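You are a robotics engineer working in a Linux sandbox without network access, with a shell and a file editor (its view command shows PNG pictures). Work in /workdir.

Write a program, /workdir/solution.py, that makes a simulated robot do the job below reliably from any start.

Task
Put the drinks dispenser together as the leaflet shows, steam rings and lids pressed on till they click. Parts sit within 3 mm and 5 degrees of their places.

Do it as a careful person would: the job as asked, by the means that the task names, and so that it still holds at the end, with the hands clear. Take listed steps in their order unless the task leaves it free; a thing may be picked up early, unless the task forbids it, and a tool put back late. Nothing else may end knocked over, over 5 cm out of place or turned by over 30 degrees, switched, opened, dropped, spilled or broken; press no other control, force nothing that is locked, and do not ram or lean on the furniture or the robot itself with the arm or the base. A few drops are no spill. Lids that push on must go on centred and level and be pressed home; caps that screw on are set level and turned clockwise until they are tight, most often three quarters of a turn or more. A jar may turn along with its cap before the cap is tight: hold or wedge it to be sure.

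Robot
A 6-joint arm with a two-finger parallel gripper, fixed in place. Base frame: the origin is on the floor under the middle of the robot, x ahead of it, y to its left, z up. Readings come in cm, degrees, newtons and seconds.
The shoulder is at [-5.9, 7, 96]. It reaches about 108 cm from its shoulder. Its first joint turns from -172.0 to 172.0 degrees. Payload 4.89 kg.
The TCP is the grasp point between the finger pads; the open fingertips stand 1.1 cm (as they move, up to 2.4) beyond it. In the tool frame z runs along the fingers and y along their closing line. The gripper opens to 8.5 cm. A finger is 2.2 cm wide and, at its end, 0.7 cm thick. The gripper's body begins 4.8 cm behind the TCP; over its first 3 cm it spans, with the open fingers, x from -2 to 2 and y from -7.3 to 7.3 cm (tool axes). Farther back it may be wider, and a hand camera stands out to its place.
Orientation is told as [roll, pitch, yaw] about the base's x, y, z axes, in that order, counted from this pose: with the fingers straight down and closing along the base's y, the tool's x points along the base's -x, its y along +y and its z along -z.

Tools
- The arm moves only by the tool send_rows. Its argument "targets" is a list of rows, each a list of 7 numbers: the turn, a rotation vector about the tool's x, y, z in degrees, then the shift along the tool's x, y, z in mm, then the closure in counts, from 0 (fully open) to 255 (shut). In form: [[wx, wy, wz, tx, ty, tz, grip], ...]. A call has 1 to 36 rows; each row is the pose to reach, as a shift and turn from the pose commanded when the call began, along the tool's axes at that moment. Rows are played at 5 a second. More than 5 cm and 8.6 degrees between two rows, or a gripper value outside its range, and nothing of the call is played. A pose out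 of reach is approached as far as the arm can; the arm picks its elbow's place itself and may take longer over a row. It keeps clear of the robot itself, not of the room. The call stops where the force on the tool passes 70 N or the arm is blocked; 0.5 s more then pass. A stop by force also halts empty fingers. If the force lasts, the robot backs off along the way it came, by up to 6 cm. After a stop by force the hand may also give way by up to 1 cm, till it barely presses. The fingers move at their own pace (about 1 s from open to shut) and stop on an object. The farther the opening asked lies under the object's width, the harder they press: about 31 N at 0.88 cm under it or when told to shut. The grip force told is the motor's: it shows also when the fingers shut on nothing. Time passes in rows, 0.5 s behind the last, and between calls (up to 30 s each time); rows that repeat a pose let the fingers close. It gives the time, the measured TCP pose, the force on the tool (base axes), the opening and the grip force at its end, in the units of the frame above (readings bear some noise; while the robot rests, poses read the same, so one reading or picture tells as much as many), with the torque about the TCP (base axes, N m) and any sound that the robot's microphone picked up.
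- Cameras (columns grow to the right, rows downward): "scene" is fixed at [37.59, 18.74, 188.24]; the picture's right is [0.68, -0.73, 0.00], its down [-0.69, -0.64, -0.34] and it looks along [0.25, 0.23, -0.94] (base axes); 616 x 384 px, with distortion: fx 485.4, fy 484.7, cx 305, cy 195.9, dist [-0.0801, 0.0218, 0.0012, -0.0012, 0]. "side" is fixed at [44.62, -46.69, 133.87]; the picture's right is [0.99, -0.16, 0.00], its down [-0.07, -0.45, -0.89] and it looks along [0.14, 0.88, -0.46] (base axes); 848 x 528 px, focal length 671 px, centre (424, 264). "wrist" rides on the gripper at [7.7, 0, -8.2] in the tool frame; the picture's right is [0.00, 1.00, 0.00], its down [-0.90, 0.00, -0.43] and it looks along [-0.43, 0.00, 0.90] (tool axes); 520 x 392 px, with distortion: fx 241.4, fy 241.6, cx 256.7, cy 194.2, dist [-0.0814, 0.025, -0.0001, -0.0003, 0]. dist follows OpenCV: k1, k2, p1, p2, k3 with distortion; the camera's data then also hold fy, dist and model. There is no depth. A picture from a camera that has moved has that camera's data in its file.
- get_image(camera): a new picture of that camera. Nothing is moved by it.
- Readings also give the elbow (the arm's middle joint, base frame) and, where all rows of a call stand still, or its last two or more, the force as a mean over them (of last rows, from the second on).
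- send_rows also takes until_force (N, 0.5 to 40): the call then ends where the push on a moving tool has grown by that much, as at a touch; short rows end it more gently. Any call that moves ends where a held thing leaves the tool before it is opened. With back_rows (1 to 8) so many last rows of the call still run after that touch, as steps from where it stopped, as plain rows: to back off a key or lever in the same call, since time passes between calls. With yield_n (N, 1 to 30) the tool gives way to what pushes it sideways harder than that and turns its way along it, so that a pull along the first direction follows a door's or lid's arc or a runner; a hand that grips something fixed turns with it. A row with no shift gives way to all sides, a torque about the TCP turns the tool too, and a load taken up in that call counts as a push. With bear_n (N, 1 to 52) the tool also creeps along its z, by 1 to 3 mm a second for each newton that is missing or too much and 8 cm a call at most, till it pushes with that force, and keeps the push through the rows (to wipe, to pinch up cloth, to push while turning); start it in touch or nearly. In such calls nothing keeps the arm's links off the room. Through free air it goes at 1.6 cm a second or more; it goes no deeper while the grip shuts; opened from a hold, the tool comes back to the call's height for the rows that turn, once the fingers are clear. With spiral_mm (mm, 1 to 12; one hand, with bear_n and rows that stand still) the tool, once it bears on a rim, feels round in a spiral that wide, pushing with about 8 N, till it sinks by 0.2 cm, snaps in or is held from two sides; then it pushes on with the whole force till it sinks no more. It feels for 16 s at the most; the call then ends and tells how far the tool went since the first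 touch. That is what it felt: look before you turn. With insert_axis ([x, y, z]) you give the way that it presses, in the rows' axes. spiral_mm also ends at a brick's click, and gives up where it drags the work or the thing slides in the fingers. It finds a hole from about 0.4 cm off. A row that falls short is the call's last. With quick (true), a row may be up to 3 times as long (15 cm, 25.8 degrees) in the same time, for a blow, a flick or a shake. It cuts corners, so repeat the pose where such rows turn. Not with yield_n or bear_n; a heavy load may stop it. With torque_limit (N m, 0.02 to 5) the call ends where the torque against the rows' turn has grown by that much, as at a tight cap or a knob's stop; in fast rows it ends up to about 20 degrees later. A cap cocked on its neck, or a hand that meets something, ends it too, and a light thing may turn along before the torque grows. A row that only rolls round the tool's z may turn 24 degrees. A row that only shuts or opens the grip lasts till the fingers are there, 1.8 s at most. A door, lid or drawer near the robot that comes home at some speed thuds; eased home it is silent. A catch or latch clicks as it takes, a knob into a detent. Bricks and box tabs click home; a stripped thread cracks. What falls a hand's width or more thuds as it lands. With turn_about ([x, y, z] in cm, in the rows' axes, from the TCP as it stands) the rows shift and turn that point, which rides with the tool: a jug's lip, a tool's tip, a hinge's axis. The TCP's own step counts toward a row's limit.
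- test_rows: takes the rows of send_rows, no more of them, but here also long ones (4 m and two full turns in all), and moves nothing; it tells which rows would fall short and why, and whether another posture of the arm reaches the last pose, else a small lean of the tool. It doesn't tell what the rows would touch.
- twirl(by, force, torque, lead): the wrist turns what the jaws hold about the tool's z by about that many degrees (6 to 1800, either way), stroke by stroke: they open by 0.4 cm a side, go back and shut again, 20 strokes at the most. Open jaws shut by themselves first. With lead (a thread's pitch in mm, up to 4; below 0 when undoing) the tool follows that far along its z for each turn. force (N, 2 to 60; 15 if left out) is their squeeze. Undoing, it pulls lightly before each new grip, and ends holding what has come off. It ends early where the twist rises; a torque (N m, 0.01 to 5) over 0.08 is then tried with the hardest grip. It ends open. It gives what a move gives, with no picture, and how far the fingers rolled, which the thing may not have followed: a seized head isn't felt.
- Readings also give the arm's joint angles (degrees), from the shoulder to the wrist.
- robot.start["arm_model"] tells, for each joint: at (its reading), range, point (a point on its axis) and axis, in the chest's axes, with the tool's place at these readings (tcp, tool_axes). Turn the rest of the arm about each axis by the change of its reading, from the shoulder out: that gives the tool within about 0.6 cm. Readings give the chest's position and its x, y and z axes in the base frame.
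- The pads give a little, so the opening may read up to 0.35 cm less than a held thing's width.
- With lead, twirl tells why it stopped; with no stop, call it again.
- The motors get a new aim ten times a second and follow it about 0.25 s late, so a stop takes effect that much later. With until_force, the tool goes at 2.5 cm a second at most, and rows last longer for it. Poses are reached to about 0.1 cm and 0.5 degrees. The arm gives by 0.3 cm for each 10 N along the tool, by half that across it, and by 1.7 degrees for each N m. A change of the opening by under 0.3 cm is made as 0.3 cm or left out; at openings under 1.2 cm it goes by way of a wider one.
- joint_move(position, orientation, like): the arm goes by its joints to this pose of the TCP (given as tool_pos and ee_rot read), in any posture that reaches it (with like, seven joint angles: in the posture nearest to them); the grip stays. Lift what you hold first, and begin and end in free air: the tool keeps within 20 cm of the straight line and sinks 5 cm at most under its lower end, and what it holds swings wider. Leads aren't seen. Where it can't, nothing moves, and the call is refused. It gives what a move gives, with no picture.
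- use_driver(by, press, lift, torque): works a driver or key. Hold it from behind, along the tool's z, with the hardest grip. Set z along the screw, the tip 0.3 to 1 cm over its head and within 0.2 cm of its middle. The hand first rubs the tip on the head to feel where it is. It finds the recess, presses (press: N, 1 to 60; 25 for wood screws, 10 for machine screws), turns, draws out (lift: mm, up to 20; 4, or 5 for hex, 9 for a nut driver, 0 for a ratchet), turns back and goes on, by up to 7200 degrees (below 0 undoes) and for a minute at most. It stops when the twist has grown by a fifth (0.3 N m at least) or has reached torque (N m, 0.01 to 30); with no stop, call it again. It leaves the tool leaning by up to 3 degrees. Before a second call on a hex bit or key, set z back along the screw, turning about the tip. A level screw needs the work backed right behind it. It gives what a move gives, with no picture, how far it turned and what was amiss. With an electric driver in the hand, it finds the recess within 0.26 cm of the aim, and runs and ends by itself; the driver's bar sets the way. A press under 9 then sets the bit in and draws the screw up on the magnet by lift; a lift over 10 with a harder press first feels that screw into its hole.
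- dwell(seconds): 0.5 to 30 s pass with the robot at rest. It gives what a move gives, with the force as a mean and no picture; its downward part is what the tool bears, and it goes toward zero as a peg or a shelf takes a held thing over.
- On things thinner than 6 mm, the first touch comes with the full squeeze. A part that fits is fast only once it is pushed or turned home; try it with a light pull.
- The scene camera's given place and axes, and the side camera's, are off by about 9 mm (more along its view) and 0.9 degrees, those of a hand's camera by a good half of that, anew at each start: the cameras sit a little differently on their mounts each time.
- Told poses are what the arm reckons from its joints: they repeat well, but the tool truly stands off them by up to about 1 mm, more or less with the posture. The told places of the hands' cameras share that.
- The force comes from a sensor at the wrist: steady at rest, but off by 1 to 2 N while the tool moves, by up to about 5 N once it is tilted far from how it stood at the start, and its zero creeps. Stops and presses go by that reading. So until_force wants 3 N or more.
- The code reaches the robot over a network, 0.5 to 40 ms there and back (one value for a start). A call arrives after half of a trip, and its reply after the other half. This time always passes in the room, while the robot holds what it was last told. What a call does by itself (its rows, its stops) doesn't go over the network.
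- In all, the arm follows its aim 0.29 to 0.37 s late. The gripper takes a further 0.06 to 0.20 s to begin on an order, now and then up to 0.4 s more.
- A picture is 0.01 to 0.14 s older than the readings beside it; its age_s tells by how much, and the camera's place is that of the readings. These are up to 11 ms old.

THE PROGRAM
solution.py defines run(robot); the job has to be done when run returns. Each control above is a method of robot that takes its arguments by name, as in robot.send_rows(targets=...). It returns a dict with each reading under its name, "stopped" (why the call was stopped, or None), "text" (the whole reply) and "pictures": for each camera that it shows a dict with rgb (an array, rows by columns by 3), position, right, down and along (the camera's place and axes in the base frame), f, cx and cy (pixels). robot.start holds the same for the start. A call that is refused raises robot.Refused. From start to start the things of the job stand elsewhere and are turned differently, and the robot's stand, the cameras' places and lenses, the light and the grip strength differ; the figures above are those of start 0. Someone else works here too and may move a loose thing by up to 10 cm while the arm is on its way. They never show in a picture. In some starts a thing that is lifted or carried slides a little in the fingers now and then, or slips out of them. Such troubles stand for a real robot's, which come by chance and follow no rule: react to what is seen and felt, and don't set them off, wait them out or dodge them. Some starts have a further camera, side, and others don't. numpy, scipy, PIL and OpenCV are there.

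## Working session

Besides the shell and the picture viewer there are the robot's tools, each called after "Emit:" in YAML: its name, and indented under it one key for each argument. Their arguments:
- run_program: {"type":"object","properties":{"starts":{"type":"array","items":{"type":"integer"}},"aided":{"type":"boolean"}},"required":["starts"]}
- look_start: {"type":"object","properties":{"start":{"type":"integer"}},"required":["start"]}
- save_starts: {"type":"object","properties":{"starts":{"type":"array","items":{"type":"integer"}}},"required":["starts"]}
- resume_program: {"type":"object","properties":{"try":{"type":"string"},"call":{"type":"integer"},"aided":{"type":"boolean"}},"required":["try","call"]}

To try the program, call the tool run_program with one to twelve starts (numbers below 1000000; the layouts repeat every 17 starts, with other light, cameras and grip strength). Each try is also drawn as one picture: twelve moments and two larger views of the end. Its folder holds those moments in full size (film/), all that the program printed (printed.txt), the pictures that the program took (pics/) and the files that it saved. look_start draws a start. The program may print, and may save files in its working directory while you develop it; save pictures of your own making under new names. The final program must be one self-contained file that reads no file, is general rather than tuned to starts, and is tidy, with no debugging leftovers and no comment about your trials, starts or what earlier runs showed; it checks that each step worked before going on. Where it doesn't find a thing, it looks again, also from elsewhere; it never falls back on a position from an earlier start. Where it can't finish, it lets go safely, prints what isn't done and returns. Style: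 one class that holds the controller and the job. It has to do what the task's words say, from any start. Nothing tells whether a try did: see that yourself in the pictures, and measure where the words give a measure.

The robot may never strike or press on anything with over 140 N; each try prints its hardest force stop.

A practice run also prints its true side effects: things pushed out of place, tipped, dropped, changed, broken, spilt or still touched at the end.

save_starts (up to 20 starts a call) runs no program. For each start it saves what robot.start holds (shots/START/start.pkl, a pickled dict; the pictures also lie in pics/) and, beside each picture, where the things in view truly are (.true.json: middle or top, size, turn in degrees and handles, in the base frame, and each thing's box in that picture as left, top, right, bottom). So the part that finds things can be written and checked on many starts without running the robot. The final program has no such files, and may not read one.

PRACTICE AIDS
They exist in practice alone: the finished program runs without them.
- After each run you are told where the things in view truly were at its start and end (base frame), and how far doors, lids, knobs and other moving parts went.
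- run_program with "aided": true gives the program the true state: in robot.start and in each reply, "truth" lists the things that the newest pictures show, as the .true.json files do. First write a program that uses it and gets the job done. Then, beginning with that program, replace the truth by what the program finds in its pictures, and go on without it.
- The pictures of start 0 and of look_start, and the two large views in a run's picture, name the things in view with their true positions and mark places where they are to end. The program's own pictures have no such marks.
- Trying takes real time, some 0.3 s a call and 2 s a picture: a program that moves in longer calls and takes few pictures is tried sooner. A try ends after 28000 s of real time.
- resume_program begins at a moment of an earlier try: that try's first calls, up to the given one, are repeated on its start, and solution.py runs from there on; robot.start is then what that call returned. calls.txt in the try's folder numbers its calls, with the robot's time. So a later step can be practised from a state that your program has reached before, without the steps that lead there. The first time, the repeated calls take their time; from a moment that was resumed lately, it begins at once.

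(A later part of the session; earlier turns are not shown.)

```bash
cd /workdir && cat src/d_planning.py
```

```text
# ---------------------------------------------------------------- the leaflet's steps

def lane_steps(shape, colours, y, z, depth, drop=0.0, press=False):
    """Three steps that lower a part into each lane: it enters this deep, and may be let drop the last bit."""
    return [Step(shape, colour, frame(place=[(x, y, z + depth + 2.5), (x, y, z + depth + 0.35), (x, y, z + drop)]),
                 shift(x, y, z), press) for x, colour in zip(LANES, colours)]


def leaflet_steps(flavours):
    """The steps in order. A way and a home are poses of the part in the body's frame."""
    bay = shift(0, BAY_Y, FLOOR_Z)
    return ([Step(PAN, "grey", bay @ frame(place=[(0, -7, 2.2), (0, -1, 1.4), (0, -1, 0.05), (0, 0, 0.05)]), bay, False),
             Step(GRID, "grey", bay @ frame(place=[(0, -9.5, 2.6), (0, -3, 2.3), (0, -3, 1.4)]), bay @ shift(0, 0, 0.9), False)]
            + lane_steps(NOZZLE, ["red"] * 3, HOLE_Y, SHELF_Z - 2.2, 2.2, drop=0.6)
            + lane_steps(FUNNEL, ["white"] * 3, HOLE_Y, SHELF_Z, 1.0)
            + lane_steps(RING, ["blue"] * 3, HOLE_Y, SHELF_Z + 2.8, 0.6, press=True)
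            + lane_steps(CANISTER, flavours, SEAT_Y, TOP_Z, 0.8)
            + lane_steps(STIRRER, ["white"] * 3, SEAT_Y, TOP_Z + 0.3, 6.3, drop=0.5)
            + lane_steps(LID, flavours, SEAT_Y, TOP_Z + 6, 0.6, press=True))


Step = namedtuple("Step", "shape colour way home press")
STAGES = {PAN.name: shift(0, SEAT_Y, RAIL_Z) @ turn(Z, (0, 180)),
          GRID.name: frame(place=[(7.5 * s, -6, SHELF_Z) for s in SIDES])}
BASES = {GRID.name: PAN, FUNNEL.name: NOZZLE, RING.name: FUNNEL, STIRRER.name: CANISTER, LID.name: CANISTER}


# ---------------------------------------------------------------- grips

PICK_PLAY, RELEASE_PLAY = 1.1, 0.7
BACK_OFF = 6.0
ROOMY = 2.5
WORKABLE = 5.5
ANY_TILT, SOME_TILT = range(-135, 136, 15), (0, 10, -10, 20, -20, 32, -32, 45, -45)


def give_grips(shape, spins, *kinds):
    """Notes the shape's grips: tool poses in its frame, by kind and by the spins that leave the shape the same.

    A kind is a width, frames whose y is the closing line, heights of the pads' lowest corner in those frames,
    tilts about the closing line, and a cost.
    """
    grips = []
    for width, seats, lows, tilts, cost in kinds:
        balls = hand_balls(width + 0.2)
        for seat, low, lean in product(seats, lows, tilts):
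            aside, a = 0.55 * np.clip(lean / 35, -1, 1), np.radians(lean)
            height = low + 0.45 * max(np.cos(a), 0) + (1.1 - abs(aside)) * abs(np.sin(a))
            pose = seat @ shift(height * Z) @ turn(Y, lean) @ frame(FINGERS_DOWN) @ shift(aside, 0, 0.45 - fingertip(width))
            swept = moved(pose @ frame(place=np.outer((0, -1, -2, -4), Z)), balls[:, :3])
            if (distance(shape, swept.reshape(-1, 3)).reshape(4, -1) - balls[:, 3]).min() > 0.03:
                grips.append((pose, width, cost + 0.5 * lows.index(low) + abs(lean) / 90))
    poses, shape.widths, shape.costs = map(np.array, zip(*grips))
    shape.spins = turn(Z, np.arange(spins) * 360 / spins)
    shape.grips = shape.spins @ poses[:, None]


def seats(headings, *places):
    return [shift(x, y, 0) @ turn(Z, yaw) for x, y in places or [(0, 0)] for yaw in headings]


def by_its_ends(length):
    return length, [shift(x, 0, length / 2) @ turn(X, 90) for x in (0, 0.5, -0.5)], (-0.45, -0.15), (0,), 2


def upturned(width, yaw):
    """Grips on the plate of a ring or lid that lies upside down."""
    return width, [shift(0, 0, 1.38) @ turn(Z, yaw) @ turn(X, 180)], (0.15,), (0, 32, -32, 45, -45, 55, -55), 1


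give_grips(BODY, 1, (6.36, seats((90, 270), (0, SEAT_Y - 1.5)), (TOP_Z + 0.1,), SOME_TILT[:7], 0))
give_grips(PAN, 1, (3.5, seats((90, 270), (0, -5.9), (0, -5.0)), (0.2,), SOME_TILT, 0),
           (4.65, seats((0, 180), (0, -4.85)), (0.45,), SOME_TILT, 2),
           (5.6, seats((0, 180), (4, 0), (-4, 0), (7, 0), (-7, 0)), (0.2,), range(-60, 61, 20), 3))
give_grips(GRID, 2, (5.6, seats([0], (6.8, 0), (7.8, 0)), (-0.55,), (52, 57, 62), 0),
           (5.6, seats([0], (0, 0), (3, 0), (-3, 0)), (0.2,), SOME_TILT, 0.5))
give_grips(NOZZLE, 24, (2.8, seats([0]), (2.3, 1.9, 1.2), ANY_TILT, 0), (1.7, seats([0]), (0.3, -0.4, -1), ANY_TILT, 1),
           by_its_ends(3.2))
give_grips(FUNNEL, 24, (5.2, seats([0]), (2.0, 2.4), ANY_TILT, 0), (3.6, seats([0]), (-0.3, -1), ANY_TILT, 1), by_its_ends(3.4))
give_grips(RING, 24, (5.2, seats([0]), (0.65, 0.3), ANY_TILT, 0), by_its_ends(1.4), upturned(5.2, 0))
give_grips(CANISTER, 1, (5.4, seats((90, 270), (0, 0), (0, 2), (0, -2)), (4.6, 5.2, 3.0), ANY_TILT, 0),
           (7.2, seats((0, 180)), (4.0, 5.0), ANY_TILT, 0.9))
give_grips(STIRRER, 24, (1.4, seats([0]), (4.2, 4.6, 3.4), ANY_TILT, 0), (3.8, seats([0]), (0.1,), ANY_TILT, 1.5))
give_grips(LID, 2, (1.0, seats([90]), (1.55,), SOME_TILT, 0), (3.5, seats([0]), (1.55,), SOME_TILT, 0.3),
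           (5.4, seats([90]), (0.65,), ANY_TILT, 0.6), (7.2, seats([0]), (0.65,), ANY_TILT, 0.9),
           upturned(5.4, 90), upturned(7.2, 0))


def top_pushes(shape, *kinds):
    """Tool poses with the parted fingertips' lower edges on top of a ring or lid. A kind is an opening and a heading."""
    pushes = [(opening, shift(0, 0, 1.37) @ shape.spins @ turn(Z, yaw) @ turn(Y, lean) @ frame(FINGERS_DOWN)
               @ shift(1.1 * np.sign(lean), 0, -fingertip(opening))) for opening, yaw in kinds for lean in SOME_TILT]
    widths, grips = map(np.array, zip(*pushes))
    return SimpleNamespace(widths=widths, grips=grips)


RING.pushes = top_pushes(RING, (3.8, 0))
LID.pushes = top_pushes(LID, (3.4, 90), (5.4, 0))

# The parted fingertips' leading corners on the grid's front slat.
GRID.pushes = SimpleNamespace(widths=np.full(4, 7.0), grips=np.array(
    [[shift(0, -2.8, 1.0) @ turn(X, lean) @ turn(Z, 90 * side) @ frame(FINGERS_DOWN) @ shift(1.1 * side, 0, -fingertip(7))
      for side in SIDES] for lean in (12, 20, 30, 40)]))


# ---------------------------------------------------------------- free space

def free_space(room, points, radii, things):
    """For each set of balls, its least gap from the table and the things; what is roomy isn't measured closely."""
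    gap = points[..., 2] - radii - room.table.level
    radii = np.broadcast_to(radii, gap.shape)
    low, high = points.reshape(-1, 3).min(0, initial=np.inf), points.reshape(-1, 3).max(0, initial=-np.inf)
    for thing in things:
        centre, reach = middle(thing), thing.shape.radius + ROOMY
        if gap.size and norm(centre - centre.clip(low, high)) < reach + radii.max():
            near = norm(points - centre) < reach + radii
            local, size = moved(inverse(thing.pose), points[near]), radii[near]
            found = box_distance(thing.shape.bounds[None], local)[:, 0] - size
            close = found < ROOMY
            found[close] = distance(thing.shape, local[close]) - size[close]
            gap[near] = np.minimum(gap[near], found)
    return gap.min(-1, initial=ROOMY)


def clearance(room, poses, opening, things, load=()):
    """For each tool pose, the least gap that hand, arm and load (points in the tool frame) leave."""
    balls = np.concatenate([hand_balls(opening), np.pad(np.reshape(load, (-1, 3)), ((0, 0), (0, 1)))])
    _, *joints = arm_frames(posture(poses, room.shoulder), room.shoulder)
    links = [a + share * (b - a) for a, b, count in zip(joints, joints[1:], (8, 3, 3)) for share in np.linspace(0, 1, count)]
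    return np.minimum(free_space(room, moved(poses, balls[:, :3]), balls[:, 3], things),
                      free_space(room, np.stack(links, 1), 5.5, things))


def awkwardness(room, poses):
    """A cost for each tool pose: infinite out of reach, and rising with lean, stretch and roll."""
    q, lean = posture(poses, room.shoulder), angle_between(poses[..., :3, 2], -Z)
    cost = ((lean / 35) ** 2 + np.interp(stretch(q), (76, 80, FULL_STRETCH), (0, 1, 4))
            + np.interp(np.degrees(abs(q[..., 5])), (138, 160, 170), (0, 0.8, 5)))
    return np.where(reachable(q) & (lean < 66), cost, np.inf)


def backing(pose):
    """The hand's poses as it draws back from a grip."""
    return np.stack([pose @ shift(0, 0, -back) for back in (0, 1, 2.5, BACK_OFF)])


def rising(pose):
    """The way straight down to a pose."""
    return frame(place=np.outer((4, 2, 0.8, 0), Z)) @ pose


def grip_costs(room, shape, way, play, fixed, loose):
    """The cost of each grip for leading a thing along a way of poses, with the hand coming or going at the last.

    Fixed things in the way rule a grip out. Loose ones make it dear, as they have to be put aside first.
    """
    held = line(*way, step=1.5)[:, None, None] @ shape.grips
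    free = backing(held[-1])
    cost = np.max([awkwardness(room, poses) for poses in (held[0], held[-1], free[-1])], 0)
    for things, price in ((fixed, np.inf), (loose, 20)):
        gap = np.full(cost.shape, ROOMY)
        for width in np.unique(shape.widths):
            for poses, opening in [(p, min(width + play, FULL_OPENING)) for p in free] + [(p, width) for p in held[::-1]]:
                left = np.isfinite(cost) & (gap > 0.05) & (shape.widths == width)[:, None]
                if left.any():
                    gap[left] = np.minimum(gap[left], clearance(room, poses[left], opening, things))
        cost = cost + np.where(gap > 0.05, 2 * np.maximum(0.7 - gap, 0) + 0.2 * (ROOMY - gap), price)
    return cost


def in_the_way(room, way, grip, opening, things, shape=None):
    """The things that the hand, or the shape that it leads, would touch along a way."""
    poses = line(*way, step=1.0)
    hand = np.concatenate([poses @ grip, backing(way[-1] @ grip)])
    swept = moved(poses, shape.rim[::3] + 0.5 * Z).reshape(1, -1, 3) if shape else np.zeros((1, 0, 3))
    floor = clearance(room, hand, opening, []).min()
    return [thing for thing in things if clearance(room, hand, opening, [thing]).min() < min(0.05, floor)
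            or distance(thing.shape, moved(inverse(thing.pose), swept[0])).min(initial=np.inf) < 0.8]


# ---------------------------------------------------------------- moves

def parking_places(room, shape, things, rests):
    """Poses at rest on free places that are easy to reach. The long parts go on the empty body."""
    if shape.name in STAGES:
        return [room.body.pose @ place for place in STAGES[shape.name] for _ in rests]
    spots = lattice((*room.table.low, 0), (*room.table.high, 0), 2)
    spots = spots[(inset(room.table, spots) > 6) & (norm(spots[:, :2] - room.shoulder[:2]) < 95)]
    spots[:, 2] = support(room.table, spots)
    gap = inset(room.table, spots) - 2
    if any(thing.shape in (PAN, GRID) for thing in room.loose):
        gap = np.minimum(gap, box_distance(block(22, (-20, 0), 9)[None], moved(inverse(room.body.pose), spots))[:, 0] + 3)
    for thing in things:
        above = moved(inverse(thing.pose), spots + np.multiply.outer((0.5, 8, 16, 24), Z)[:, None])
        if thing.shape is BOARD:
            gap = np.minimum(gap, abs((abs(above[0, :, :2]) - BOARD.bounds[1, :2]).max(1)) + 1.5)
        else:
            gap = np.minimum(gap, box_distance(thing.shape.bounds[None], above)[..., 0].min(0) - 2 * (thing is room.body))
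    merit = np.minimum(gap, 8) - 0.25 * np.maximum(abs(norm(spots[:, :2] - room.shoulder[:2]) - 66) - 10, 0)
    merit[gap < 4.5] = -np.inf
    places, upright = [], [thing for thing in things if thing.shape is not BOARD]
    for _ in range(3):
        if not np.isfinite(merit.max(initial=-np.inf)):
            break
        spot = spots[merit.argmax()]
        merit[norm(spots - spot) < 10] = -np.inf
        for rest in rests:
            for yaw in [0] if shape.round and abs(rest[2, 2]) > 0.99 else range(0, 360, 45):
                pose = turn(Z, yaw) @ rest @ shift(-shape.middle * (1, shape is not CANISTER, 1))
                pose = shift(spot - moved(pose, shape.rim)[:, 2].min() * Z) @ pose
                rim = moved(pose, shape.rim)
                foot = rim[rim[:, 2] < spot[2] + 1.2]
                if ((support(room.table, spot + 1.2 * (foot - spot)) == spot[2]).all()
                        and overlap(SimpleNamespace(shape=shape, pose=pose), upright, 1.2) == 0):
                    places.append(pose)
    return places


def choose_move(room, part, way=None, barred=()):
    """The next move that brings the part nearer to the end of its way: straight there, or to a parking place.

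    Without a way the part is just put aside. Grips near the barred tool poses are shunned.
    """
    shape, fixed, loose = part.shape, without(room.fixed, part), without(room.loose, part)
    start = grip_costs(room, shape, rising(part.pose), PICK_PLAY, fixed, loose) + shape.costs[:, None]
    for pose in barred:
        apart = untwist((inverse(pose) @ part.pose @ shape.grips).reshape(-1, 4, 4)).reshape(*start.shape, 6)
        start[(norm(apart[..., :3]) < 1.5) & (norm(apart[..., 3:]) < 0.4)] += 4
    ways = [way]
    costs = [np.full(start.shape, np.inf) if way is None else grip_costs(room, shape, way, RELEASE_PLAY, fixed, loose)]
    totals = np.array([(start.min(1) + costs[0].min(1)).min()])
    for rests in (shape.rests[:1], shape.rests[1:]):
        if totals.min() > 9 and np.isfinite(start.min()):
            for place in parking_places(room, shape, fixed + loose, rests):
                ways.append(rising(place))
                costs.append(grip_costs(room, shape, ways[-1], PICK_PLAY, fixed + loose, []))
            best = np.array(costs).min(2)
            hops = (best[:, None] + best + shape.costs).min(2) + 5
            ahead = np.concatenate([[0], hops[1:, 0]])
            totals = (start.min(1) + best).min(1) + (0 if way is None else np.minimum(ahead, (hops + ahead).min(1)))
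            if np.isfinite(totals.min()):
                break
    if not np.isfinite(totals.min()):
        return None
    goal = totals.argmin()
    kind = (start.min(1) + costs[goal].min(1)).argmin()
    rolls = [posture(pose @ shape.grips[kind], room.shoulder)[:, 5] for pose in (part.pose, ways[goal][-1])]
    pairs = start[kind][:, None] + costs[goal][kind] + 0.1 * abs(rolls[0][:, None] - rolls[1])
    if shape is STIRRER and goal == 0:
        pairs += 3 * (np.subtract.outer(np.arange(24), np.arange(24)) % 6 > 0)
    first, last = np.unravel_index(pairs.argmin(), pairs.shape)
    grip, width, spin = shape.grips[kind, first], shape.widths[kind], shape.spins[last] @ inverse(shape.spins[first])
    blockers = (in_the_way(room, rising(part.pose), grip, width + PICK_PLAY, loose)
                + in_the_way(room, ways[goal] @ spin, grip, width + RELEASE_PLAY, loose, shape))
    return SimpleNamespace(grip=grip, width=width, spin=spin, way=ways[goal] @ spin, final=goal == 0, blockers=blockers,
                           cost=totals.min())


def working_cost(room, pose, steps):
    """How hard the hardest of the steps would be with the body at this pose."""
    fixed, worst = without(room.fixed, room.body) + [put(room.body, pose)], 0
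    for step in steps:
        way = pose @ np.concatenate([[shift(0, 0, max(18 - step.way[0, 2, 3], 0)) @ step.way[0]], step.way])
        costs = grip_costs(room, step.shape, way, RELEASE_PLAY, fixed, []).min(1)
        if step.shape is GRID:
            staged = [grip_costs(room, GRID, rising(place), PICK_PLAY, fixed, []).min(1) for place in pose @ STAGES[GRID.name]]
            costs = np.maximum(costs, np.min(staged, 0))
        worst = max(worst, costs.min())
        if worst == np.inf:
            break
    return worst


def can_slide(room, pose):
    """Whether the body can slide to this pose past all fixed things, and stays well on the table."""
    swept = moved(line(room.body.pose, pose, step=2), along_box(block(12, 8.3, (0.7, 0.7)), 1)[:, 0])
    if inset(room.table, swept[-1]).min() < 3:
        return False
    gap = np.min([distance(thing.shape, moved(inverse(thing.pose), swept.reshape(-1, 3))).reshape(len(swept), -1).min(1)
                  for thing in without(room.fixed, room.body)] + [np.full(len(swept), ROOMY)], 0)
    return gap.min() > min(0.6, gap[0] - 0.1)


def body_move(room, steps):
    """A move that brings the body to where the arm can work on it, a short one if that will do.

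    Gives None if there is no need or no way.
    """
    body, fixed = room.body, without(room.fixed, room.body)
    hardest = [steps[i] for i in (0, 1, 11, 13)]
    least, move = working_cost(room, body.pose, hardest) - 1, None
    for span, yaws in ((3, range(-24, 25, 8)), (27, range(-135, 136, 15))):
        moves = np.array([(*place, yaw) for place in lattice((-span, -span, 0), (span, span, 0), 3) for yaw in yaws])
        poses = frame(place=moves[:, :3]) @ body.pose @ turn(Z, moves[:, 3])
        reach = norm(moved(poses, np.array([(0, -13, 0), (0, 4, 0)]))[..., :2] - room.shoulder[:2])
        brink = np.maximum(8 - inset(room.table, moved(poses, corners(BODY.bounds))).min(1), 0)
        order = np.argsort(np.maximum(abs(reach - 66) - 10, 0).sum(1) + 2 * brink + 0.2 * norm(moves * (1, 1, 1, 0.2)))
        for pose in islice(filter(partial(can_slide, room), poses[order]), 60):
            if least < WORKABLE:
                return move
            way, cost = np.array([body.pose, pose]), working_cost(room, pose, hardest)
            if cost < least:
                costs = np.maximum(*(grip_costs(room, BODY, w, PICK_PLAY, fixed, []) for w in (way, way[::-1])))
                costs += BODY.costs[:, None] + awkwardness(room, line(*way)[:, None, None] @ BODY.grips).max(0)
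                if np.isfinite(costs.min()):
                    least, grip = cost, BODY.grips[costs.argmin(), 0]
                    move = SimpleNamespace(grip=grip, width=BODY.widths[0], way=way,
                                           blockers=in_the_way(room, way, grip, FULL_OPENING, room.loose, BODY))
    return move


def route(room, start, end, opening, things, load=()):
    """The legs of a free way between two tool poses, as low as it may be, or None."""
    best, best_margin = None, -np.inf
    cruise = room.table.level + 12 if norm(end[:2, 3] - start[:2, 3]) > 6 and not len(load) else -np.inf
    for (leave, come), draw_in, rise in product(((0, 0), (5, 0), (0, 5), (5, 5)), (0, 14, -2), (0, 4, 8, 13, 18, 24, 31, 39)):
        poses = np.array([start, start @ shift(0, 0, -leave), end @ shift(0, 0, -come), end])
        ends = posture(poses, room.shoulder)
        vias, heights = ends[1:3].copy(), poses[1:3, 2, 3]
        vias[:, 2] += np.maximum(max(heights.min(), cruise) + rise - heights, 0)
        limit = np.sqrt(np.maximum(stretch(ends[[0, 3]]).clip(79 - min(draw_in, 0)) ** 2 - vias[:, 2] ** 2, 0))
        vias[:, 1] = np.minimum(np.maximum(vias[:, 1] - draw_in, np.minimum(vias[:, 1], 30)), limit)
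        stops = np.concatenate([ends[:2], vias, ends[2:]])
        if stretch(stops[1:]).max() > max(FULL_STRETCH + 0.2, stretch(stops[0]) + 0.01):
            continue
        legs = [arm_frames(np.linspace(a, b, 100), room.shoulder)[0] for a, b in zip(stops, stops[1:]) if norm(a - b) > 1e-6]
        if not legs:
            return []
        path = np.concatenate(legs)
        travel = np.concatenate([[0], np.cumsum(np.dot((1, 0.15), gaps(path)))])
        kept = np.searchsorted(travel, np.linspace(0, travel[-1], int(travel[-1] / 1.2) + 2)).clip(0, len(path) - 1)
        gap, travel = clearance(room, path[kept], opening, things, load), travel[kept]
        needed = np.minimum(gap[0] + 0.15 * travel, gap[-1] + 0.15 * (travel[-1] - travel)).clip(None, ROOMY) - 0.3
        margin = (gap - needed).min()
        if margin >= 0:
            return legs
        if margin > best_margin and gap.min() > min(0.6, gap[0], gap[-1]) - 0.08:
            best, best_margin = legs, margin
    return best


def viewpoints(room, start, place, away, count, things):
    """Free tool poses that look at the place from sides as different as may be, in a handy order."""
    azimuth, elevation = np.array(list(product(range(0, 360, 20), (82, 68, 54, 42)))).T
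    level, up = bearing(azimuth), np.radians(elevation)[:, None]
    rays = np.cos(up) * level + np.sin(up) * Z
    ahead = -np.cos(up - 0.2) * level - np.sin(up - 0.2) * Z
    right = np.cross(Z, -level)
    poses = frame(np.stack([right, np.cross(ahead, right), ahead], -1), place + away * rays) @ inverse(CAMERA_MOUNT)
    cost = 0.3 * awkwardness(room, poses)
    cost[clearance(room, poses, FULL_OPENING, things) < 2] = np.inf
    around = place + lattice((-1.5, -1.5, 0), (1.5, 1.5, 0), 1.5)
    tall = [thing for thing in things if thing.shape in (BODY, LEAFLET, CANISTER) and norm(middle(thing) - place) > 3]
    for i in np.flatnonzero(np.isfinite(cost)):
        cost[i] += 4 * hidden(SimpleNamespace(pose=poses[i] @ CAMERA_MOUNT), around, tall).mean()
    rolls, roll, chosen = posture(poses, room.shoulder)[:, 5], posture(start, room.shoulder)[5], []
    apart = np.full(len(poses), 90.0)
    while len(chosen) < count and np.isfinite(cost.min()):
        chosen.append(np.argmin(cost + np.maximum(45 - apart, 0) / 12 + abs(rolls - roll) / count))
        cost[chosen[-1]], apart = np.inf, np.minimum(apart, angle_between(rays, rays[chosen[-1]]))
    chosen.sort(key=lambda i: rolls[i])
    return poses[chosen[::-1] if chosen and abs(rolls[chosen[-1]] - roll) < abs(rolls[chosen[0]] - roll) else chosen]
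```

Emit:
run_program:
  starts: [238,239,240,241,242,243,244,245,246,247,248,249]
  aided: true

```text
start 238: the program ran to its end; ended at 926 s after 500 calls; force stops 0; side effects: none; picture: runs/037_start238/film.png
truly, at the start (base frame, cm): drinks dispenser body middle [66.8, 50.3, 81.9], turned -38.0 degrees; drip pan middle [92.5, 33.8, 75.7], turned -45.0 degrees; drip grid middle [84.3, 27.0, 75.5], turned -45.0 degrees; red nozzle middle [81.2, 39.5, 76.6], turned -45.0 degrees; mixing funnel middle [73.1, 28.6, 76.7], turned -45.0 degrees; orange canister middle [55.2, 68.6, 78.3], turned -45.0 degrees; powder stirrer middle [31.9, 80.8, 76.8], turned -39.0 degrees; red nozzle middle [84.9, 35.8, 76.6], turned -45.0 degrees; mixing funnel middle [79.5, 22.2, 76.7], turned -45.0 degrees; cocoa canister middle [48.8, 75.0, 78.3], turned -45.0 degrees; powder stirrer middle [40.9, 67.0, 77.8], turned -45.0 degrees; red nozzle middle [86.9, 7.4, 75.6], turned 99.0 degrees; mixing funnel middle [90.6, 11.6, 76.3], turned -129.0 degrees; tea canister middle [42.4, 81.3, 78.3], turned -45.0 degrees; powder stirrer middle [48.9, 48.3, 76.0], turned -132.0 degrees; steam ring middle [68.3, 23.8, 75.7], turned -45.0 degrees
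truly, at the end (base frame, cm): drinks dispenser body middle [66.8, 50.3, 81.9], turned -38.0 degrees; drip pan middle [62.4, 44.6, 75.9], turned -38.0 degrees; drip grid middle [63.9, 46.4, 76.5], turned -38.0 degrees; red nozzle middle [57.9, 51.5, 85.1], turned -23.0 degrees; mixing funnel middle [58.0, 51.5, 87.4], turned -45.0 degrees; orange canister middle [61.3, 56.0, 92.3], turned -38.0 degrees; powder stirrer middle [75.4, 48.5, 92.2], turned -36.0 degrees; red nozzle middle [64.2, 46.8, 85.1], turned -21.0 degrees; mixing funnel middle [64.3, 46.8, 87.4], turned -22.0 degrees; cocoa canister middle [67.5, 51.2, 92.3], turned -38.0 degrees; powder stirrer middle [69.3, 53.4, 92.2], turned -36.0 degrees; red nozzle middle [70.1, 41.9, 85.1], turned 134.0 degrees; mixing funnel middle [70.2, 41.9, 87.4], turned -75.0 degrees; tea canister middle [73.6, 46.4, 92.3], turned -38.0 degrees; powder stirrer middle [63.1, 58.2, 92.2], turned -39.0 degrees; steam ring middle [58.0, 51.5, 89.2], turned -23.0 degrees
The dispenser is assembled.
t926 real1151 cpu66 rss239

start 239: the program ran to its end; ended at 1000 s after 543 calls; force stops 0; side effects: none; picture: runs/037_start239/film.png
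truly, at the start (base frame, cm): drinks dispenser body middle [60.2, 57.6, 81.9], turned -43.0 degrees; drip pan middle [85.4, 40.9, 75.7], turned -45.0 degrees; drip grid middle [77.2, 34.1, 75.5], turned -45.0 degrees; red nozzle middle [74.1, 46.5, 76.6], turned -45.0 degrees; mixing funnel middle [66.0, 35.6, 76.7], turned -45.0 degrees; orange canister middle [48.1, 75.7, 78.3], turned -45.0 degrees; powder stirrer middle [28.9, 79.6, 77.8], turned 57.0 degrees; red nozzle middle [94.1, 25.3, 75.2], turned 54.0 degrees; mixing funnel middle [72.4, 29.3, 76.7], turned -45.0 degrees; cocoa canister middle [41.7, 82.0, 78.3], turned -45.0 degrees; powder stirrer middle [33.8, 74.1, 77.8], turned -45.0 degrees; red nozzle middle [95.7, 31.5, 75.6], turned 90.0 degrees; mixing funnel middle [84.3, 17.8, 75.7], turned -18.0 degrees; tea canister middle [35.4, 88.4, 78.3], turned -45.0 degrees; powder stirrer middle [42.9, 66.2, 77.8], turned -111.0 degrees; steam ring middle [61.2, 30.8, 75.7], turned -45.0 degrees
truly, at the end (base frame, cm): drinks dispenser body middle [60.2, 57.6, 81.9], turned -43.0 degrees; drip pan middle [55.2, 52.3, 75.9], turned -43.0 degrees; drip grid middle [56.8, 54.0, 76.5], turned 138.0 degrees; red nozzle middle [51.5, 59.6, 85.1], turned -27.0 degrees; mixing funnel middle [51.6, 59.6, 87.4], turned -56.0 degrees; orange canister middle [55.3, 63.7, 92.3], turned -43.0 degrees; powder stirrer middle [68.5, 55.1, 92.2], turned 47.0 degrees; red nozzle middle [62.9, 49.0, 85.1], turned 47.0 degrees; mixing funnel middle [57.2, 54.3, 87.4], turned -16.0 degrees; cocoa canister middle [61.0, 58.4, 92.3], turned -43.0 degrees; powder stirrer middle [62.8, 60.4, 92.2], turned -43.0 degrees; red nozzle middle [57.2, 54.3, 85.1], turned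 116.0 degrees; mixing funnel middle [62.9, 49.0, 87.4], turned 41.0 degrees; tea canister middle [66.6, 53.0, 92.3], turned -43.0 degrees; powder stirrer middle [57.2, 65.6, 92.2], turned -134.0 degrees; steam ring middle [51.6, 59.6, 89.2], turned -26.0 degrees
The dispenser is assembled.
t1000 real1144 cpu66 rss241 0:no hold on the part

start 240: the program ran to its end; ended at 1002 s after 529 calls; force stops 0; side effects: none; picture: runs/037_start240/film.png
truly, at the start (base frame, cm): drinks dispenser body middle [67.4, 56.0, 81.9], turned 54.0 degrees; drip pan middle [89.0, 37.3, 75.7], turned -45.0 degrees; drip grid middle [80.8, 30.5, 75.5], turned -45.0 degrees; red nozzle middle [76.5, 45.5, 76.6], turned -62.0 degrees; mixing funnel middle [69.6, 32.1, 76.7], turned -45.0 degrees; orange canister middle [51.2, 72.7, 78.3], turned -46.0 degrees; powder stirrer middle [28.5, 79.7, 77.8], turned 109.0 degrees; red nozzle middle [68.2, 22.6, 76.6], turned 141.0 degrees; mixing funnel middle [75.9, 25.7, 76.7], turned -45.0 degrees; cocoa canister middle [45.0, 79.1, 78.3], turned -46.0 degrees; powder stirrer middle [36.9, 71.4, 77.8], turned -46.0 degrees; red nozzle middle [90.9, 19.4, 75.6], turned -22.0 degrees; mixing funnel middle [96.7, 22.8, 75.7], turned -28.0 degrees; tea canister middle [38.7, 85.6, 78.3], turned -46.0 degrees; powder stirrer middle [40.0, 61.8, 77.8], turned 155.0 degrees; steam ring middle [64.8, 27.3, 75.7], turned -45.0 degrees
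truly, at the end (base frame, cm): drinks dispenser body middle [67.4, 56.0, 81.9], turned 54.0 degrees; drip pan middle [73.2, 51.7, 75.9], turned 54.0 degrees; drip grid middle [71.3, 53.1, 76.5], turned -126.0 degrees; red nozzle middle [66.4, 47.1, 85.1], turned -51.0 degrees; mixing funnel middle [66.4, 47.1, 87.4], turned 17.0 degrees; orange canister middle [61.9, 50.3, 92.3], turned 54.0 degrees; powder stirrer middle [68.8, 64.6, 92.2], turned 55.0 degrees; red nozzle middle [71.1, 53.3, 85.1], turned 163.0 degrees; mixing funnel middle [71.1, 53.2, 87.4], turned -26.0 degrees; cocoa canister middle [66.5, 56.7, 92.3], turned 54.0 degrees; powder stirrer middle [64.2, 58.3, 92.2], turned -35.0 degrees; red nozzle middle [75.6, 59.7, 85.1], turned 8.0 degrees; mixing funnel middle [75.5, 59.6, 87.4], turned -51.0 degrees; tea canister middle [71.0, 63.0, 92.3], turned 54.0 degrees; powder stirrer middle [59.6, 51.9, 92.2], turned 151.0 degrees; steam ring middle [66.4, 47.1, 89.2], turned -29.0 degrees
The dispenser is assembled.
t1002 real1254 cpu68 rss245

start 241: the program ran to its end; ended at 1061 s after 553 calls; force stops 0; side effects: none; picture: runs/037_start241/film.png
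truly, at the start (base frame, cm): drinks dispenser body middle [56.3, 42.5, 81.9], turned -131.0 degrees; drip pan middle [81.9, 30.3, 75.7], turned -45.0 degrees; drip grid middle [73.7, 23.5, 75.5], turned -45.0 degrees; red nozzle middle [70.7, 38.6, 76.6], turned -36.0 degrees; mixing funnel middle [62.5, 25.0, 76.7], turned -45.0 degrees; orange canister middle [50.4, 65.5, 78.3], turned 80.0 degrees; powder stirrer middle [27.1, 78.1, 77.8], turned -141.0 degrees; red nozzle middle [74.2, 32.2, 76.6], turned -45.0 degrees; mixing funnel middle [89.4, 16.6, 76.2], turned 121.0 degrees; cocoa canister middle [37.9, 70.2, 78.3], turned -48.0 degrees; powder stirrer middle [29.5, 62.7, 77.8], turned -48.0 degrees; red nozzle middle [84.0, 22.5, 76.6], turned -45.0 degrees; mixing funnel middle [80.9, 6.8, 75.7], turned -83.0 degrees; tea canister middle [38.6, 85.4, 77.3], turned -135.0 degrees; powder stirrer middle [41.0, 56.2, 77.8], turned 121.0 degrees; steam ring middle [57.7, 20.2, 75.7], turned -45.0 degrees
truly, at the end (base frame, cm): drinks dispenser body middle [56.4, 45.5, 81.9], turned -115.0 degrees; drip pan middle [49.9, 48.5, 75.9], turned -115.0 degrees; drip grid middle [52.0, 47.6, 76.5], turned 65.0 degrees; mixing funnel middle [55.7, 54.5, 87.4], turned 34.0 degrees; orange canister middle [60.8, 52.0, 92.3], turned -115.0 degrees; powder stirrer middle [59.9, 43.9, 92.2], turned 153.0 degrees; mixing funnel middle [52.3, 47.5, 87.4], turned 149.0 degrees; cocoa canister middle [57.4, 45.1, 92.3], turned -115.0 degrees; powder stirrer middle [63.2, 50.8, 92.2], turned -111.0 degrees; red nozzle middle [49.0, 40.3, 85.1], turned -20.0 degrees; mixing funnel middle [48.9, 40.3, 87.4], turned -45.0 degrees; tea canister middle [54.1, 38.0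, 92.3], turned -115.0 degrees; powder stirrer middle [56.7, 36.8, 92.2], turned 65.0 degrees; steam ring middle [55.7, 54.5, 89.2], turned -12.0 degrees; orange canister lid middle [63.3, 50.8, 96.3], turned -115.0 degrees; steam ring middle [52.3, 47.5, 89.2], turned -7.0 degrees
The dispenser is assembled.
t1061 real1233 cpu63 rss239

start 242: the program ran to its end; ended at 1884 s after 1017 calls; force stops 0; side effects: none; picture: runs/037_start242/film.png
truly, at the start (base frame, cm): drinks dispenser body middle [61.7, 53.6, 81.9], turned -133.0 degrees; drip pan middle [92.5, 40.9, 75.7], turned -45.0 degrees; drip grid middle [84.3, 34.1, 75.5], turned -45.0 degrees; red nozzle middle [72.2, 47.3, 75.2], turned -133.0 degrees; mixing funnel middle [73.1, 35.6, 76.7], turned -45.0 degrees; orange canister middle [55.2, 75.0, 78.3], turned -45.0 degrees; powder stirrer middle [24.8, 85.6, 75.3], turned -119.0 degrees; red nozzle middle [104.8, 30.2, 75.2], turned -99.0 degrees; mixing funnel middle [79.5, 29.3, 76.7], turned -45.0 degrees; cocoa canister middle [48.8, 81.3, 78.3], turned -45.0 degrees; powder stirrer middle [38.5, 72.1, 77.8], turned -139.0 degrees; red nozzle middle [97.6, 24.2, 75.6], turned 90.0 degrees; mixing funnel middle [85.8, 22.9, 76.7], turned -45.0 degrees; tea canister middle [45.2, 93.7, 78.3], turned -150.0 degrees; powder stirrer middle [47.3, 67.1, 77.8], turned -45.0 degrees; steam ring middle [68.3, 30.8, 75.7], turned -45.0 degrees
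truly, at the end (base frame, cm): drinks dispenser body middle [64.7, 53.6, 81.9], turned -117.0 degrees; drip pan middle [58.2, 56.9, 75.9], turned -117.0 degrees; drip grid middle [60.3, 55.8, 76.5], turned 63.0 degrees; mixing funnel middle [64.3, 62.7, 87.4], turned -138.0 degrees; orange canister middle [69.3, 60.1, 92.3], turned -117.0 degrees; powder stirrer middle [64.6, 45.0, 92.2], turned -26.0 degrees; red nozzle middle [57.1, 48.8, 85.1], turned -13.0 degrees; mixing funnel middle [60.5, 55.7, 87.4], turned 7.0 degrees; cocoa canister middle [65.7, 53.2, 92.3], turned -117.0 degrees; powder stirrer middle [68.2, 51.9, 92.2], turned 161.0 degrees; red nozzle middle [60.6, 55.7, 85.1], turned 118.0 degrees; mixing funnel middle [57.2, 48.9, 87.4], turned -22.0 degrees; tea canister middle [62.2, 46.2, 92.3], turned -117.0 degrees; powder stirrer middle [71.8, 58.8, 92.2], turned -28.0 degrees; steam ring middle [64.3, 62.7, 89.2], turned -13.0 degrees; orange canister lid middle [71.7, 58.8, 96.4], turned 63.0 degrees
The dispenser is assembled.
t1884 real1945 cpu165 rss239 9:slipped out; 10:isn't where it was; 10:part not found; 10:isn't where it was; 10:part not found; 16:no hold on the part; 16:slipped out

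start 243: the program ran to its end; ended at 1112 s after 554 calls; force stops 0; side effects: none; picture: runs/037_start243/film.png
truly, at the start (base frame, cm): drinks dispenser body middle [57.2, 41.6, 81.9], turned 139.0 degrees; drip pan middle [81.9, 23.2, 75.7], turned -45.0 degrees; drip grid middle [73.7, 16.4, 75.5], turned -45.0 degrees; red nozzle middle [70.6, 28.8, 76.6], turned -45.0 degrees; mixing funnel middle [62.5, 18.0, 76.7], turned -45.0 degrees; orange canister middle [45.0, 58.1, 78.3], turned -45.0 degrees; powder stirrer middle [24.8, 74.6, 76.8], turned -149.0 degrees; red nozzle middle [83.4, 3.9, 75.6], turned -60.0 degrees; mixing funnel middle [68.9, 11.6, 76.7], turned -45.0 degrees; cocoa canister middle [38.7, 64.5, 78.3], turned -45.0 degrees; powder stirrer middle [30.7, 56.6, 77.8], turned -45.0 degrees; red nozzle middle [89.9, 6.5, 75.2], turned 23.0 degrees; mixing funnel middle [75.2, 5.2, 76.7], turned -45.0 degrees; tea canister middle [32.3, 70.9, 78.3], turned -45.0 degrees; powder stirrer middle [37.1, 50.2, 77.8], turned -45.0 degrees; steam ring middle [75.0, -6.1, 74.7], turned 70.0 degrees
truly, at the end (base frame, cm): drinks dispenser body middle [54.4, 38.8, 81.9], turned 139.0 degrees; drip pan middle [59.1, 44.2, 75.9], turned 139.0 degrees; drip grid middle [57.7, 42.4, 76.5], turned 139.0 degrees; mixing funnel middle [63.2, 37.0, 87.4], turned -16.0 degrees; orange canister middle [59.7, 32.9, 92.3], turned 139.0 degrees; powder stirrer middle [46.0, 40.9, 92.2], turned 140.0 degrees; red nozzle middle [57.2, 42.1, 85.1], turned -18.0 degrees; mixing funnel middle [57.1, 42.1, 87.4], turned -14.0 degrees; cocoa canister middle [53.8, 37.9, 92.3], turned 139.0 degrees; powder stirrer middle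 [51.9, 35.8, 92.2], turned -41.0 degrees; red nozzle middle [51.4, 47.3, 85.1], turned -25.0 degrees; mixing funnel middle [51.5, 47.4, 87.4], turned -2.0 degrees; tea canister middle [47.8, 43.0, 92.3], turned 139.0 degrees; powder stirrer middle [57.8, 30.7, 92.2], turned -41.0 degrees; steam ring middle [51.5, 47.4, 89.2], turned 130.0 degrees; orange canister lid middle [57.9, 30.7, 96.3], turned 140.0 degrees
The dispenser is assembled.
t1112 real1296 cpu68 rss240

start 244: the program ran to its end; ended at 1082 s after 554 calls; force stops 0; side effects: none; picture: runs/037_start244/film.png
truly, at the start (base frame, cm): drinks dispenser body middle [60.4, 48.6, 81.9], turned -152.0 degrees; drip pan middle [85.4, 33.8, 75.7], turned -45.0 degrees; drip grid middle [77.2, 27.0, 75.5], turned -45.0 degrees; red nozzle middle [74.1, 39.5, 76.6], turned -45.0 degrees; mixing funnel middle [66.0, 28.6, 76.7], turned -45.0 degrees; orange canister middle [48.1, 68.6, 78.3], turned -45.0 degrees; powder stirrer middle [21.9, 81.5, 76.8], turned 48.0 degrees; red nozzle middle [89.6, 16.3, 75.6], turned 38.0 degrees; mixing funnel middle [72.4, 22.2, 76.7], turned -45.0 degrees; cocoa canister middle [41.7, 75.0, 78.3], turned -45.0 degrees; powder stirrer middle [33.8, 67.0, 77.8], turned -45.0 degrees; red nozzle middle [95.5, 17.6, 75.6], turned -42.0 degrees; mixing funnel middle [78.8, 15.8, 76.7], turned -45.0 degrees; tea canister middle [35.4, 81.3, 78.3], turned -45.0 degrees; powder stirrer middle [42.6, 52.1, 76.8], turned 137.0 degrees; steam ring middle [61.1, 21.9, 75.7], turned 50.0 degrees
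truly, at the end (base frame, cm): drinks dispenser body middle [57.5, 48.7, 81.9], turned -160.0 degrees; drip pan middle [55.0, 55.4, 75.9], turned -160.0 degrees; drip grid middle [55.8, 53.3, 76.5], turned 20.0 degrees; red nozzle middle [63.3, 55.7, 85.1], turned -39.0 degrees; mixing funnel middle [63.4, 55.8, 87.4], turned -20.0 degrees; orange canister middle [65.2, 50.4, 92.3], turned -160.0 degrees; powder stirrer middle [58.9, 45.1, 92.2], turned 20.0 degrees; red nozzle middle [56.0, 52.9, 85.1], turned 66.0 degrees; mixing funnel middle [56.1, 52.9, 87.4], turned -13.0 degrees; cocoa canister middle [57.9, 47.7, 92.3], turned -160.0 degrees; powder stirrer middle [66.2, 47.8, 92.2], turned -70.0 degrees; red nozzle middle [48.7, 50.2, 85.1], turned 111.0 degrees; mixing funnel middle [48.7, 50.2, 87.4], turned -13.0 degrees; tea canister middle [50.6, 44.9, 92.3], turned -159.0 degrees; powder stirrer middle [51.6, 42.3, 92.2], turned 110.0 degrees; steam ring middle [63.4, 55.8, 89.2], turned 76.0 degrees
The dispenser is assembled.
t1082 real1258 cpu76 rss241

start 245: the program ran to its end; ended at 1135 s after 581 calls; force stops 0; side effects: none; picture: runs/037_start245/film.png
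truly, at the start (base frame, cm): drinks dispenser body middle [58.5, 57.1, 81.9], turned -45.0 degrees; drip pan middle [85.4, 40.9, 75.7], turned -45.0 degrees; drip grid middle [77.2, 34.1, 75.5], turned -45.0 degrees; red nozzle middle [66.8, 45.8, 75.5], turned 150.0 degrees; mixing funnel middle [66.0, 35.6, 76.7], turned -45.0 degrees; orange canister middle [52.5, 76.9, 78.3], turned 130.0 degrees; powder stirrer middle [21.4, 88.1, 76.8], turned -114.0 degrees; red nozzle middle [88.7, 24.5, 75.6], turned 113.0 degrees; mixing funnel middle [72.4, 29.3, 76.7], turned -45.0 degrees; cocoa canister middle [41.7, 82.0, 78.3], turned -45.0 degrees; powder stirrer middle [33.8, 74.1, 77.8], turned -45.0 degrees; red nozzle middle [87.5, 33.1, 76.6], turned -45.0 degrees; mixing funnel middle [78.8, 22.9, 76.7], turned -45.0 degrees; tea canister middle [37.4, 90.6, 78.3], turned -36.0 degrees; powder stirrer middle [39.6, 55.2, 76.8], turned 44.0 degrees; steam ring middle [61.2, 30.8, 75.7], turned -45.0 degrees
truly, at the end (base frame, cm): drinks dispenser body middle [58.5, 57.1, 81.9], turned -45.0 degrees; drip pan middle [53.5, 52.0, 75.9], turned -45.0 degrees; drip grid middle [55.1, 53.6, 76.5], turned -45.0 degrees; red nozzle middle [49.7, 59.5, 85.1], turned 119.0 degrees; mixing funnel middle [49.7, 59.5, 87.4], turned -16.0 degrees; orange canister middle [53.8, 63.4, 92.3], turned -45.0 degrees; powder stirrer middle [66.7, 54.3, 92.2], turned 137.0 degrees; red nozzle middle [60.8, 48.4, 85.1], turned 144.0 degrees; mixing funnel middle [55.3, 53.9, 87.4], turned -16.0 degrees; cocoa canister middle [59.2, 57.9, 92.3], turned -45.0 degrees; powder stirrer middle [61.2, 59.8, 92.2], turned -45.0 degrees; red nozzle middle [55.3, 53.9, 85.1],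 turned -29.0 degrees; mixing funnel middle [60.7, 48.4, 87.4], turned -26.0 degrees; tea canister middle [64.8, 52.4, 92.3], turned -45.0 degrees; powder stirrer middle [55.8, 65.4, 92.2], turned -44.0 degrees; steam ring middle [49.7, 59.5, 89.2], turned -19.0 degrees
The dispenser is assembled.
t1135 real1403 cpu99 rss248 11:didn't go in

start 246: the program ran to its end; ended at 976 s after 511 calls; force stops 0; side effects: none; picture: runs/037_start246/film.png
truly, at the start (base frame, cm): drinks dispenser body middle [60.4, 45.5, 81.9], turned -42.0 degrees; drip pan middle [86.3, 27.1, 75.7], turned -50.0 degrees; drip grid middle [77.6, 21.0, 75.5], turned -50.0 degrees; red nozzle middle [75.5, 33.7, 76.6], turned -50.0 degrees; mixing funnel middle [89.3, 8.1, 76.2], turned -145.0 degrees; orange canister middle [48.1, 61.5, 78.3], turned -45.0 degrees; powder stirrer middle [29.8, 74.9, 77.8], turned -52.0 degrees; red nozzle middle [78.9, 29.7, 76.6], turned -50.0 degrees; mixing funnel middle [72.4, 16.6, 76.7], turned -50.0 degrees; cocoa canister middle [41.7, 67.9, 78.3], turned -45.0 degrees; powder stirrer middle [33.8, 60.0, 77.8], turned -45.0 degrees; red nozzle middle [87.8, 19.2, 76.6], turned -50.0 degrees; mixing funnel middle [78.2, 9.7, 76.7], turned -50.0 degrees; tea canister middle [39.9, 79.2, 78.3], turned 156.0 degrees; powder stirrer middle [43.8, 51.9, 77.8], turned 40.0 degrees; steam ring middle [63.3, 18.4, 75.7], turned 147.0 degrees
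truly, at the end (base frame, cm): drinks dispenser body middle [60.4, 45.5, 81.9], turned -42.0 degrees; drip pan middle [55.6, 40.1, 75.9], turned -42.0 degrees; drip grid middle [57.2, 41.7, 76.5], turned -42.0 degrees; red nozzle middle [51.7, 47.3, 85.1], turned -35.0 degrees; mixing funnel middle [63.2, 36.9, 87.4], turned -78.0 degrees; orange canister middle [55.4, 51.5, 92.3], turned -42.0 degrees; powder stirrer middle [68.9, 43.1, 92.2], turned -132.0 degrees; red nozzle middle [57.4, 42.1, 85.1], turned -28.0 degrees; mixing funnel middle [51.7, 47.3, 87.4], turned -16.0 degrees; cocoa canister middle [61.2, 46.3, 92.3], turned -42.0 degrees; powder stirrer middle [63.1, 48.3, 92.2], turned -41.0 degrees; red nozzle middle [63.2, 36.9, 85.1], turned -12.0 degrees; mixing funnel middle [57.4, 42.1, 87.4], turned -17.0 degrees; tea canister middle [67.0, 41.0, 92.3], turned -42.0 degrees; powder stirrer middle [57.4, 53.6, 92.2], turned 46.0 degrees; steam ring middle [51.7, 47.3, 89.2], turned 174.0 degrees
The dispenser is assembled.
t976 real1229 cpu64 rss248 3:slipped out

start 247: the program ran to its end; ended at 1245 s after 659 calls; force stops 0; side effects: none; picture: runs/037_start247/film.png
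truly, at the start (base frame, cm): drinks dispenser body middle [58.2, 50.1, 81.9], turned -125.0 degrees; drip pan middle [87.9, 37.7, 75.7], turned -40.0 degrees; drip grid middle [80.4, 30.2, 75.5], turned -40.0 degrees; red nozzle middle [69.9, 43.2, 75.2], turned -51.0 degrees; mixing funnel middle [93.7, 21.2, 75.7], turned 67.0 degrees; orange canister middle [53.1, 75.5, 78.3], turned 135.0 degrees; powder stirrer middle [26.5, 82.9, 77.3], turned 158.0 degrees; red nozzle middle [80.1, 39.0, 76.6], turned -40.0 degrees; mixing funnel middle [76.1, 25.0, 76.7], turned -40.0 degrees; cocoa canister middle [45.3, 78.5, 78.3], turned -45.0 degrees; powder stirrer middle [37.3, 70.6, 77.8], turned -45.0 degrees; red nozzle middle [87.4, 14.8, 75.6], turned 171.0 degrees; mixing funnel middle [83.0, 19.2, 76.7], turned -40.0 degrees; tea canister middle [42.4, 90.9, 78.3], turned -144.0 degrees; powder stirrer middle [44.8, 64.5, 77.8], turned -14.0 degrees; steam ring middle [64.8, 25.5, 75.7], turned -40.0 degrees
truly, at the end (base frame, cm): drinks dispenser body middle [60.8, 53.4, 81.9], turned -117.0 degrees; drip pan middle [54.4, 56.5, 75.9], turned -117.0 degrees; drip grid middle [56.4, 55.6, 76.5], turned -117.0 degrees; red nozzle middle [60.5, 62.4, 85.1], turned 127.0 degrees; mixing funnel middle [53.3, 48.5, 87.4], turned 87.0 degrees; orange canister middle [65.4, 59.8, 92.3], turned -117.0 degrees; powder stirrer middle [64.3, 51.7, 92.2], turned 153.0 degrees; red nozzle middle [57.0, 55.4, 85.1], turned -9.0 degrees; mixing funnel middle [60.5, 62.5, 87.4], turned 16.0 degrees; cocoa canister middle [61.8, 52.9, 92.3], turned -117.0 degrees; powder stirrer middle [67.9, 58.5, 92.2], turned -26.0 degrees; red nozzle middle [53.3, 48.5, 85.1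], turned -147.0 degrees; mixing funnel middle [57.0, 55.5, 87.4], turned -10.0 degrees; tea canister middle [58.3, 45.9, 92.3], turned -117.0 degrees; steam ring middle [60.5, 62.5, 89.2], turned -15.0 degrees; orange canister lid middle [67.9, 58.6, 96.3], turned -117.0 degrees
The dispenser is assembled.
t1245 real1405 cpu77 rss239 0:no hold on the part; 1:slipped out; 9:slipped out

start 248: the program ran to its end; ended at 902 s after 481 calls; force stops 0; side effects: none; picture: runs/037_start248/film.png
truly, at the start (base frame, cm): drinks dispenser body middle [67.0, 49.7, 81.9], turned -47.0 degrees; drip pan middle [92.5, 33.8, 75.7], turned -45.0 degrees; drip grid middle [84.3, 27.0, 75.5], turned -45.0 degrees; red nozzle middle [81.2, 39.5, 76.6], turned -45.0 degrees; mixing funnel middle [73.1, 28.6, 76.7], turned -45.0 degrees; orange canister middle [55.2, 68.6, 78.3], turned -45.0 degrees; powder stirrer middle [34.5, 73.4, 77.8], turned -45.0 degrees; red nozzle middle [96.0, 15.4, 75.6], turned -56.0 degrees; mixing funnel middle [79.5, 22.2, 76.7], turned -45.0 degrees; cocoa canister middle [48.8, 75.0, 78.3], turned -45.0 degrees; powder stirrer middle [40.9, 67.0, 77.8], turned -45.0 degrees; red nozzle middle [72.2, 19.4, 76.6], turned 120.0 degrees; mixing funnel middle [85.8, 15.8, 76.7], turned -45.0 degrees; tea canister middle [45.8, 85.5, 78.3], turned -35.0 degrees; powder stirrer middle [42.9, 55.8, 77.8], turned 121.0 degrees; steam ring middle [82.8, 6.4, 75.4], turned 147.0 degrees
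truly, at the end (base frame, cm): drinks dispenser body middle [67.0, 49.7, 81.9], turned -47.0 degrees; drip pan middle [61.8, 44.9, 75.9], turned -47.0 degrees; drip grid middle [63.4, 46.4, 76.5], turned 133.0 degrees; red nozzle middle [58.3, 52.3, 85.1], turned -33.0 degrees; mixing funnel middle [58.3, 52.4, 87.4], turned -10.0 degrees; orange canister middle [62.6, 56.2, 92.3], turned -47.0 degrees; powder stirrer middle [75.1, 46.6, 92.2], turned -45.0 degrees; red nozzle middle [69.0, 40.9, 85.1], turned -27.0 degrees; mixing funnel middle [63.7, 46.6, 87.4], turned -22.0 degrees; cocoa canister middle [67.9, 50.4, 92.3], turned -47.0 degrees; powder stirrer middle [70.0, 52.3, 92.2], turned -47.0 degrees; red nozzle middle [63.7, 46.6, 85.1], turned 147.0 degrees; mixing funnel middle [69.1, 40.9, 87.4], turned -14.0 degrees; tea canister middle [73.1, 44.7, 92.3], turned -47.0 degrees; powder stirrer middle [64.6, 58.1, 92.2], turned 133.0 degrees; steam ring middle [63.7, 46.6, 89.2], turned -171.0 degrees
The dispenser is assembled.
t902 real1121 cpu62 rss238

start 249: the program ran to its end; ended at 946 s after 506 calls; force stops 0; side effects: none; picture: runs/037_start249/film.png
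truly, at the start (base frame, cm): drinks dispenser body middle [69.5, -27.9, 81.9], turned -136.0 degrees; drip pan middle [52.3, -54.9, 75.7], turned -135.0 degrees; drip grid middle [45.5, -46.6, 75.5], turned -135.0 degrees; red nozzle middle [58.0, -43.6, 76.6], turned -135.0 degrees; mixing funnel middle [47.2, -35.5, 76.7], turned -135.0 degrees; orange canister middle [86.6, -16.1, 78.3], turned -136.0 degrees; powder stirrer middle [94.9, 7.5, 77.8], turned 112.0 degrees; red nozzle middle [54.3, -47.3, 76.6], turned -135.0 degrees; mixing funnel middle [40.8, -41.8, 76.7], turned -135.0 degrees; cocoa canister middle [93.1, -9.8, 78.3], turned -136.0 degrees; powder stirrer middle [85.4, -1.7, 77.8], turned -136.0 degrees; red nozzle middle [36.8, -46.7, 76.6], turned -76.0 degrees; mixing funnel middle [37.7, -62.4, 75.7], turned 80.0 degrees; tea canister middle [99.6, -3.6, 78.3], turned -136.0 degrees; powder stirrer middle [60.4, -13.9, 76.8], turned 167.0 degrees; steam ring middle [42.4, -30.6, 75.7], turned -135.0 degrees
truly, at the end (base frame, cm): drinks dispenser body middle [69.5, -27.9, 81.9], turned -136.0 degrees; drip pan middle [64.6, -22.6, 75.9], turned -136.0 degrees; drip grid middle [66.2, -24.3, 76.5], turned 44.0 degrees; red nozzle middle [72.0, -19.2, 85.1], turned -109.0 degrees; mixing funnel middle [71.9, -19.1, 87.4], turned -102.0 degrees; orange canister middle [75.8, -23.3, 92.3], turned -136.0 degrees; powder stirrer middle [66.6, -36.1, 92.2], turned 133.0 degrees; red nozzle middle [66.4, -24.6, 85.1], turned -108.0 degrees; mixing funnel middle [66.4, -24.6, 87.4], turned -106.0 degrees; cocoa canister middle [70.2, -28.7, 92.3], turned -136.0 degrees; powder stirrer middle [72.2, -30.6, 92.2], turned -135.0 degrees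; red nozzle middle [60.7, -30.0, 85.1], turned -47.0 degrees; mixing funnel middle [60.8, -29.9, 87.4], turned 132.0 degrees; tea canister middle [64.6, -34.1, 92.3], turned -136.0 degrees; powder stirrer middle [77.7, -25.4, 92.2], turned 133.0 degrees; steam ring middle [71.9, -19.1, 89.2], turned -112.0 degrees
The dispenser is assembled.
t946 real1112 cpu60 rss259
```

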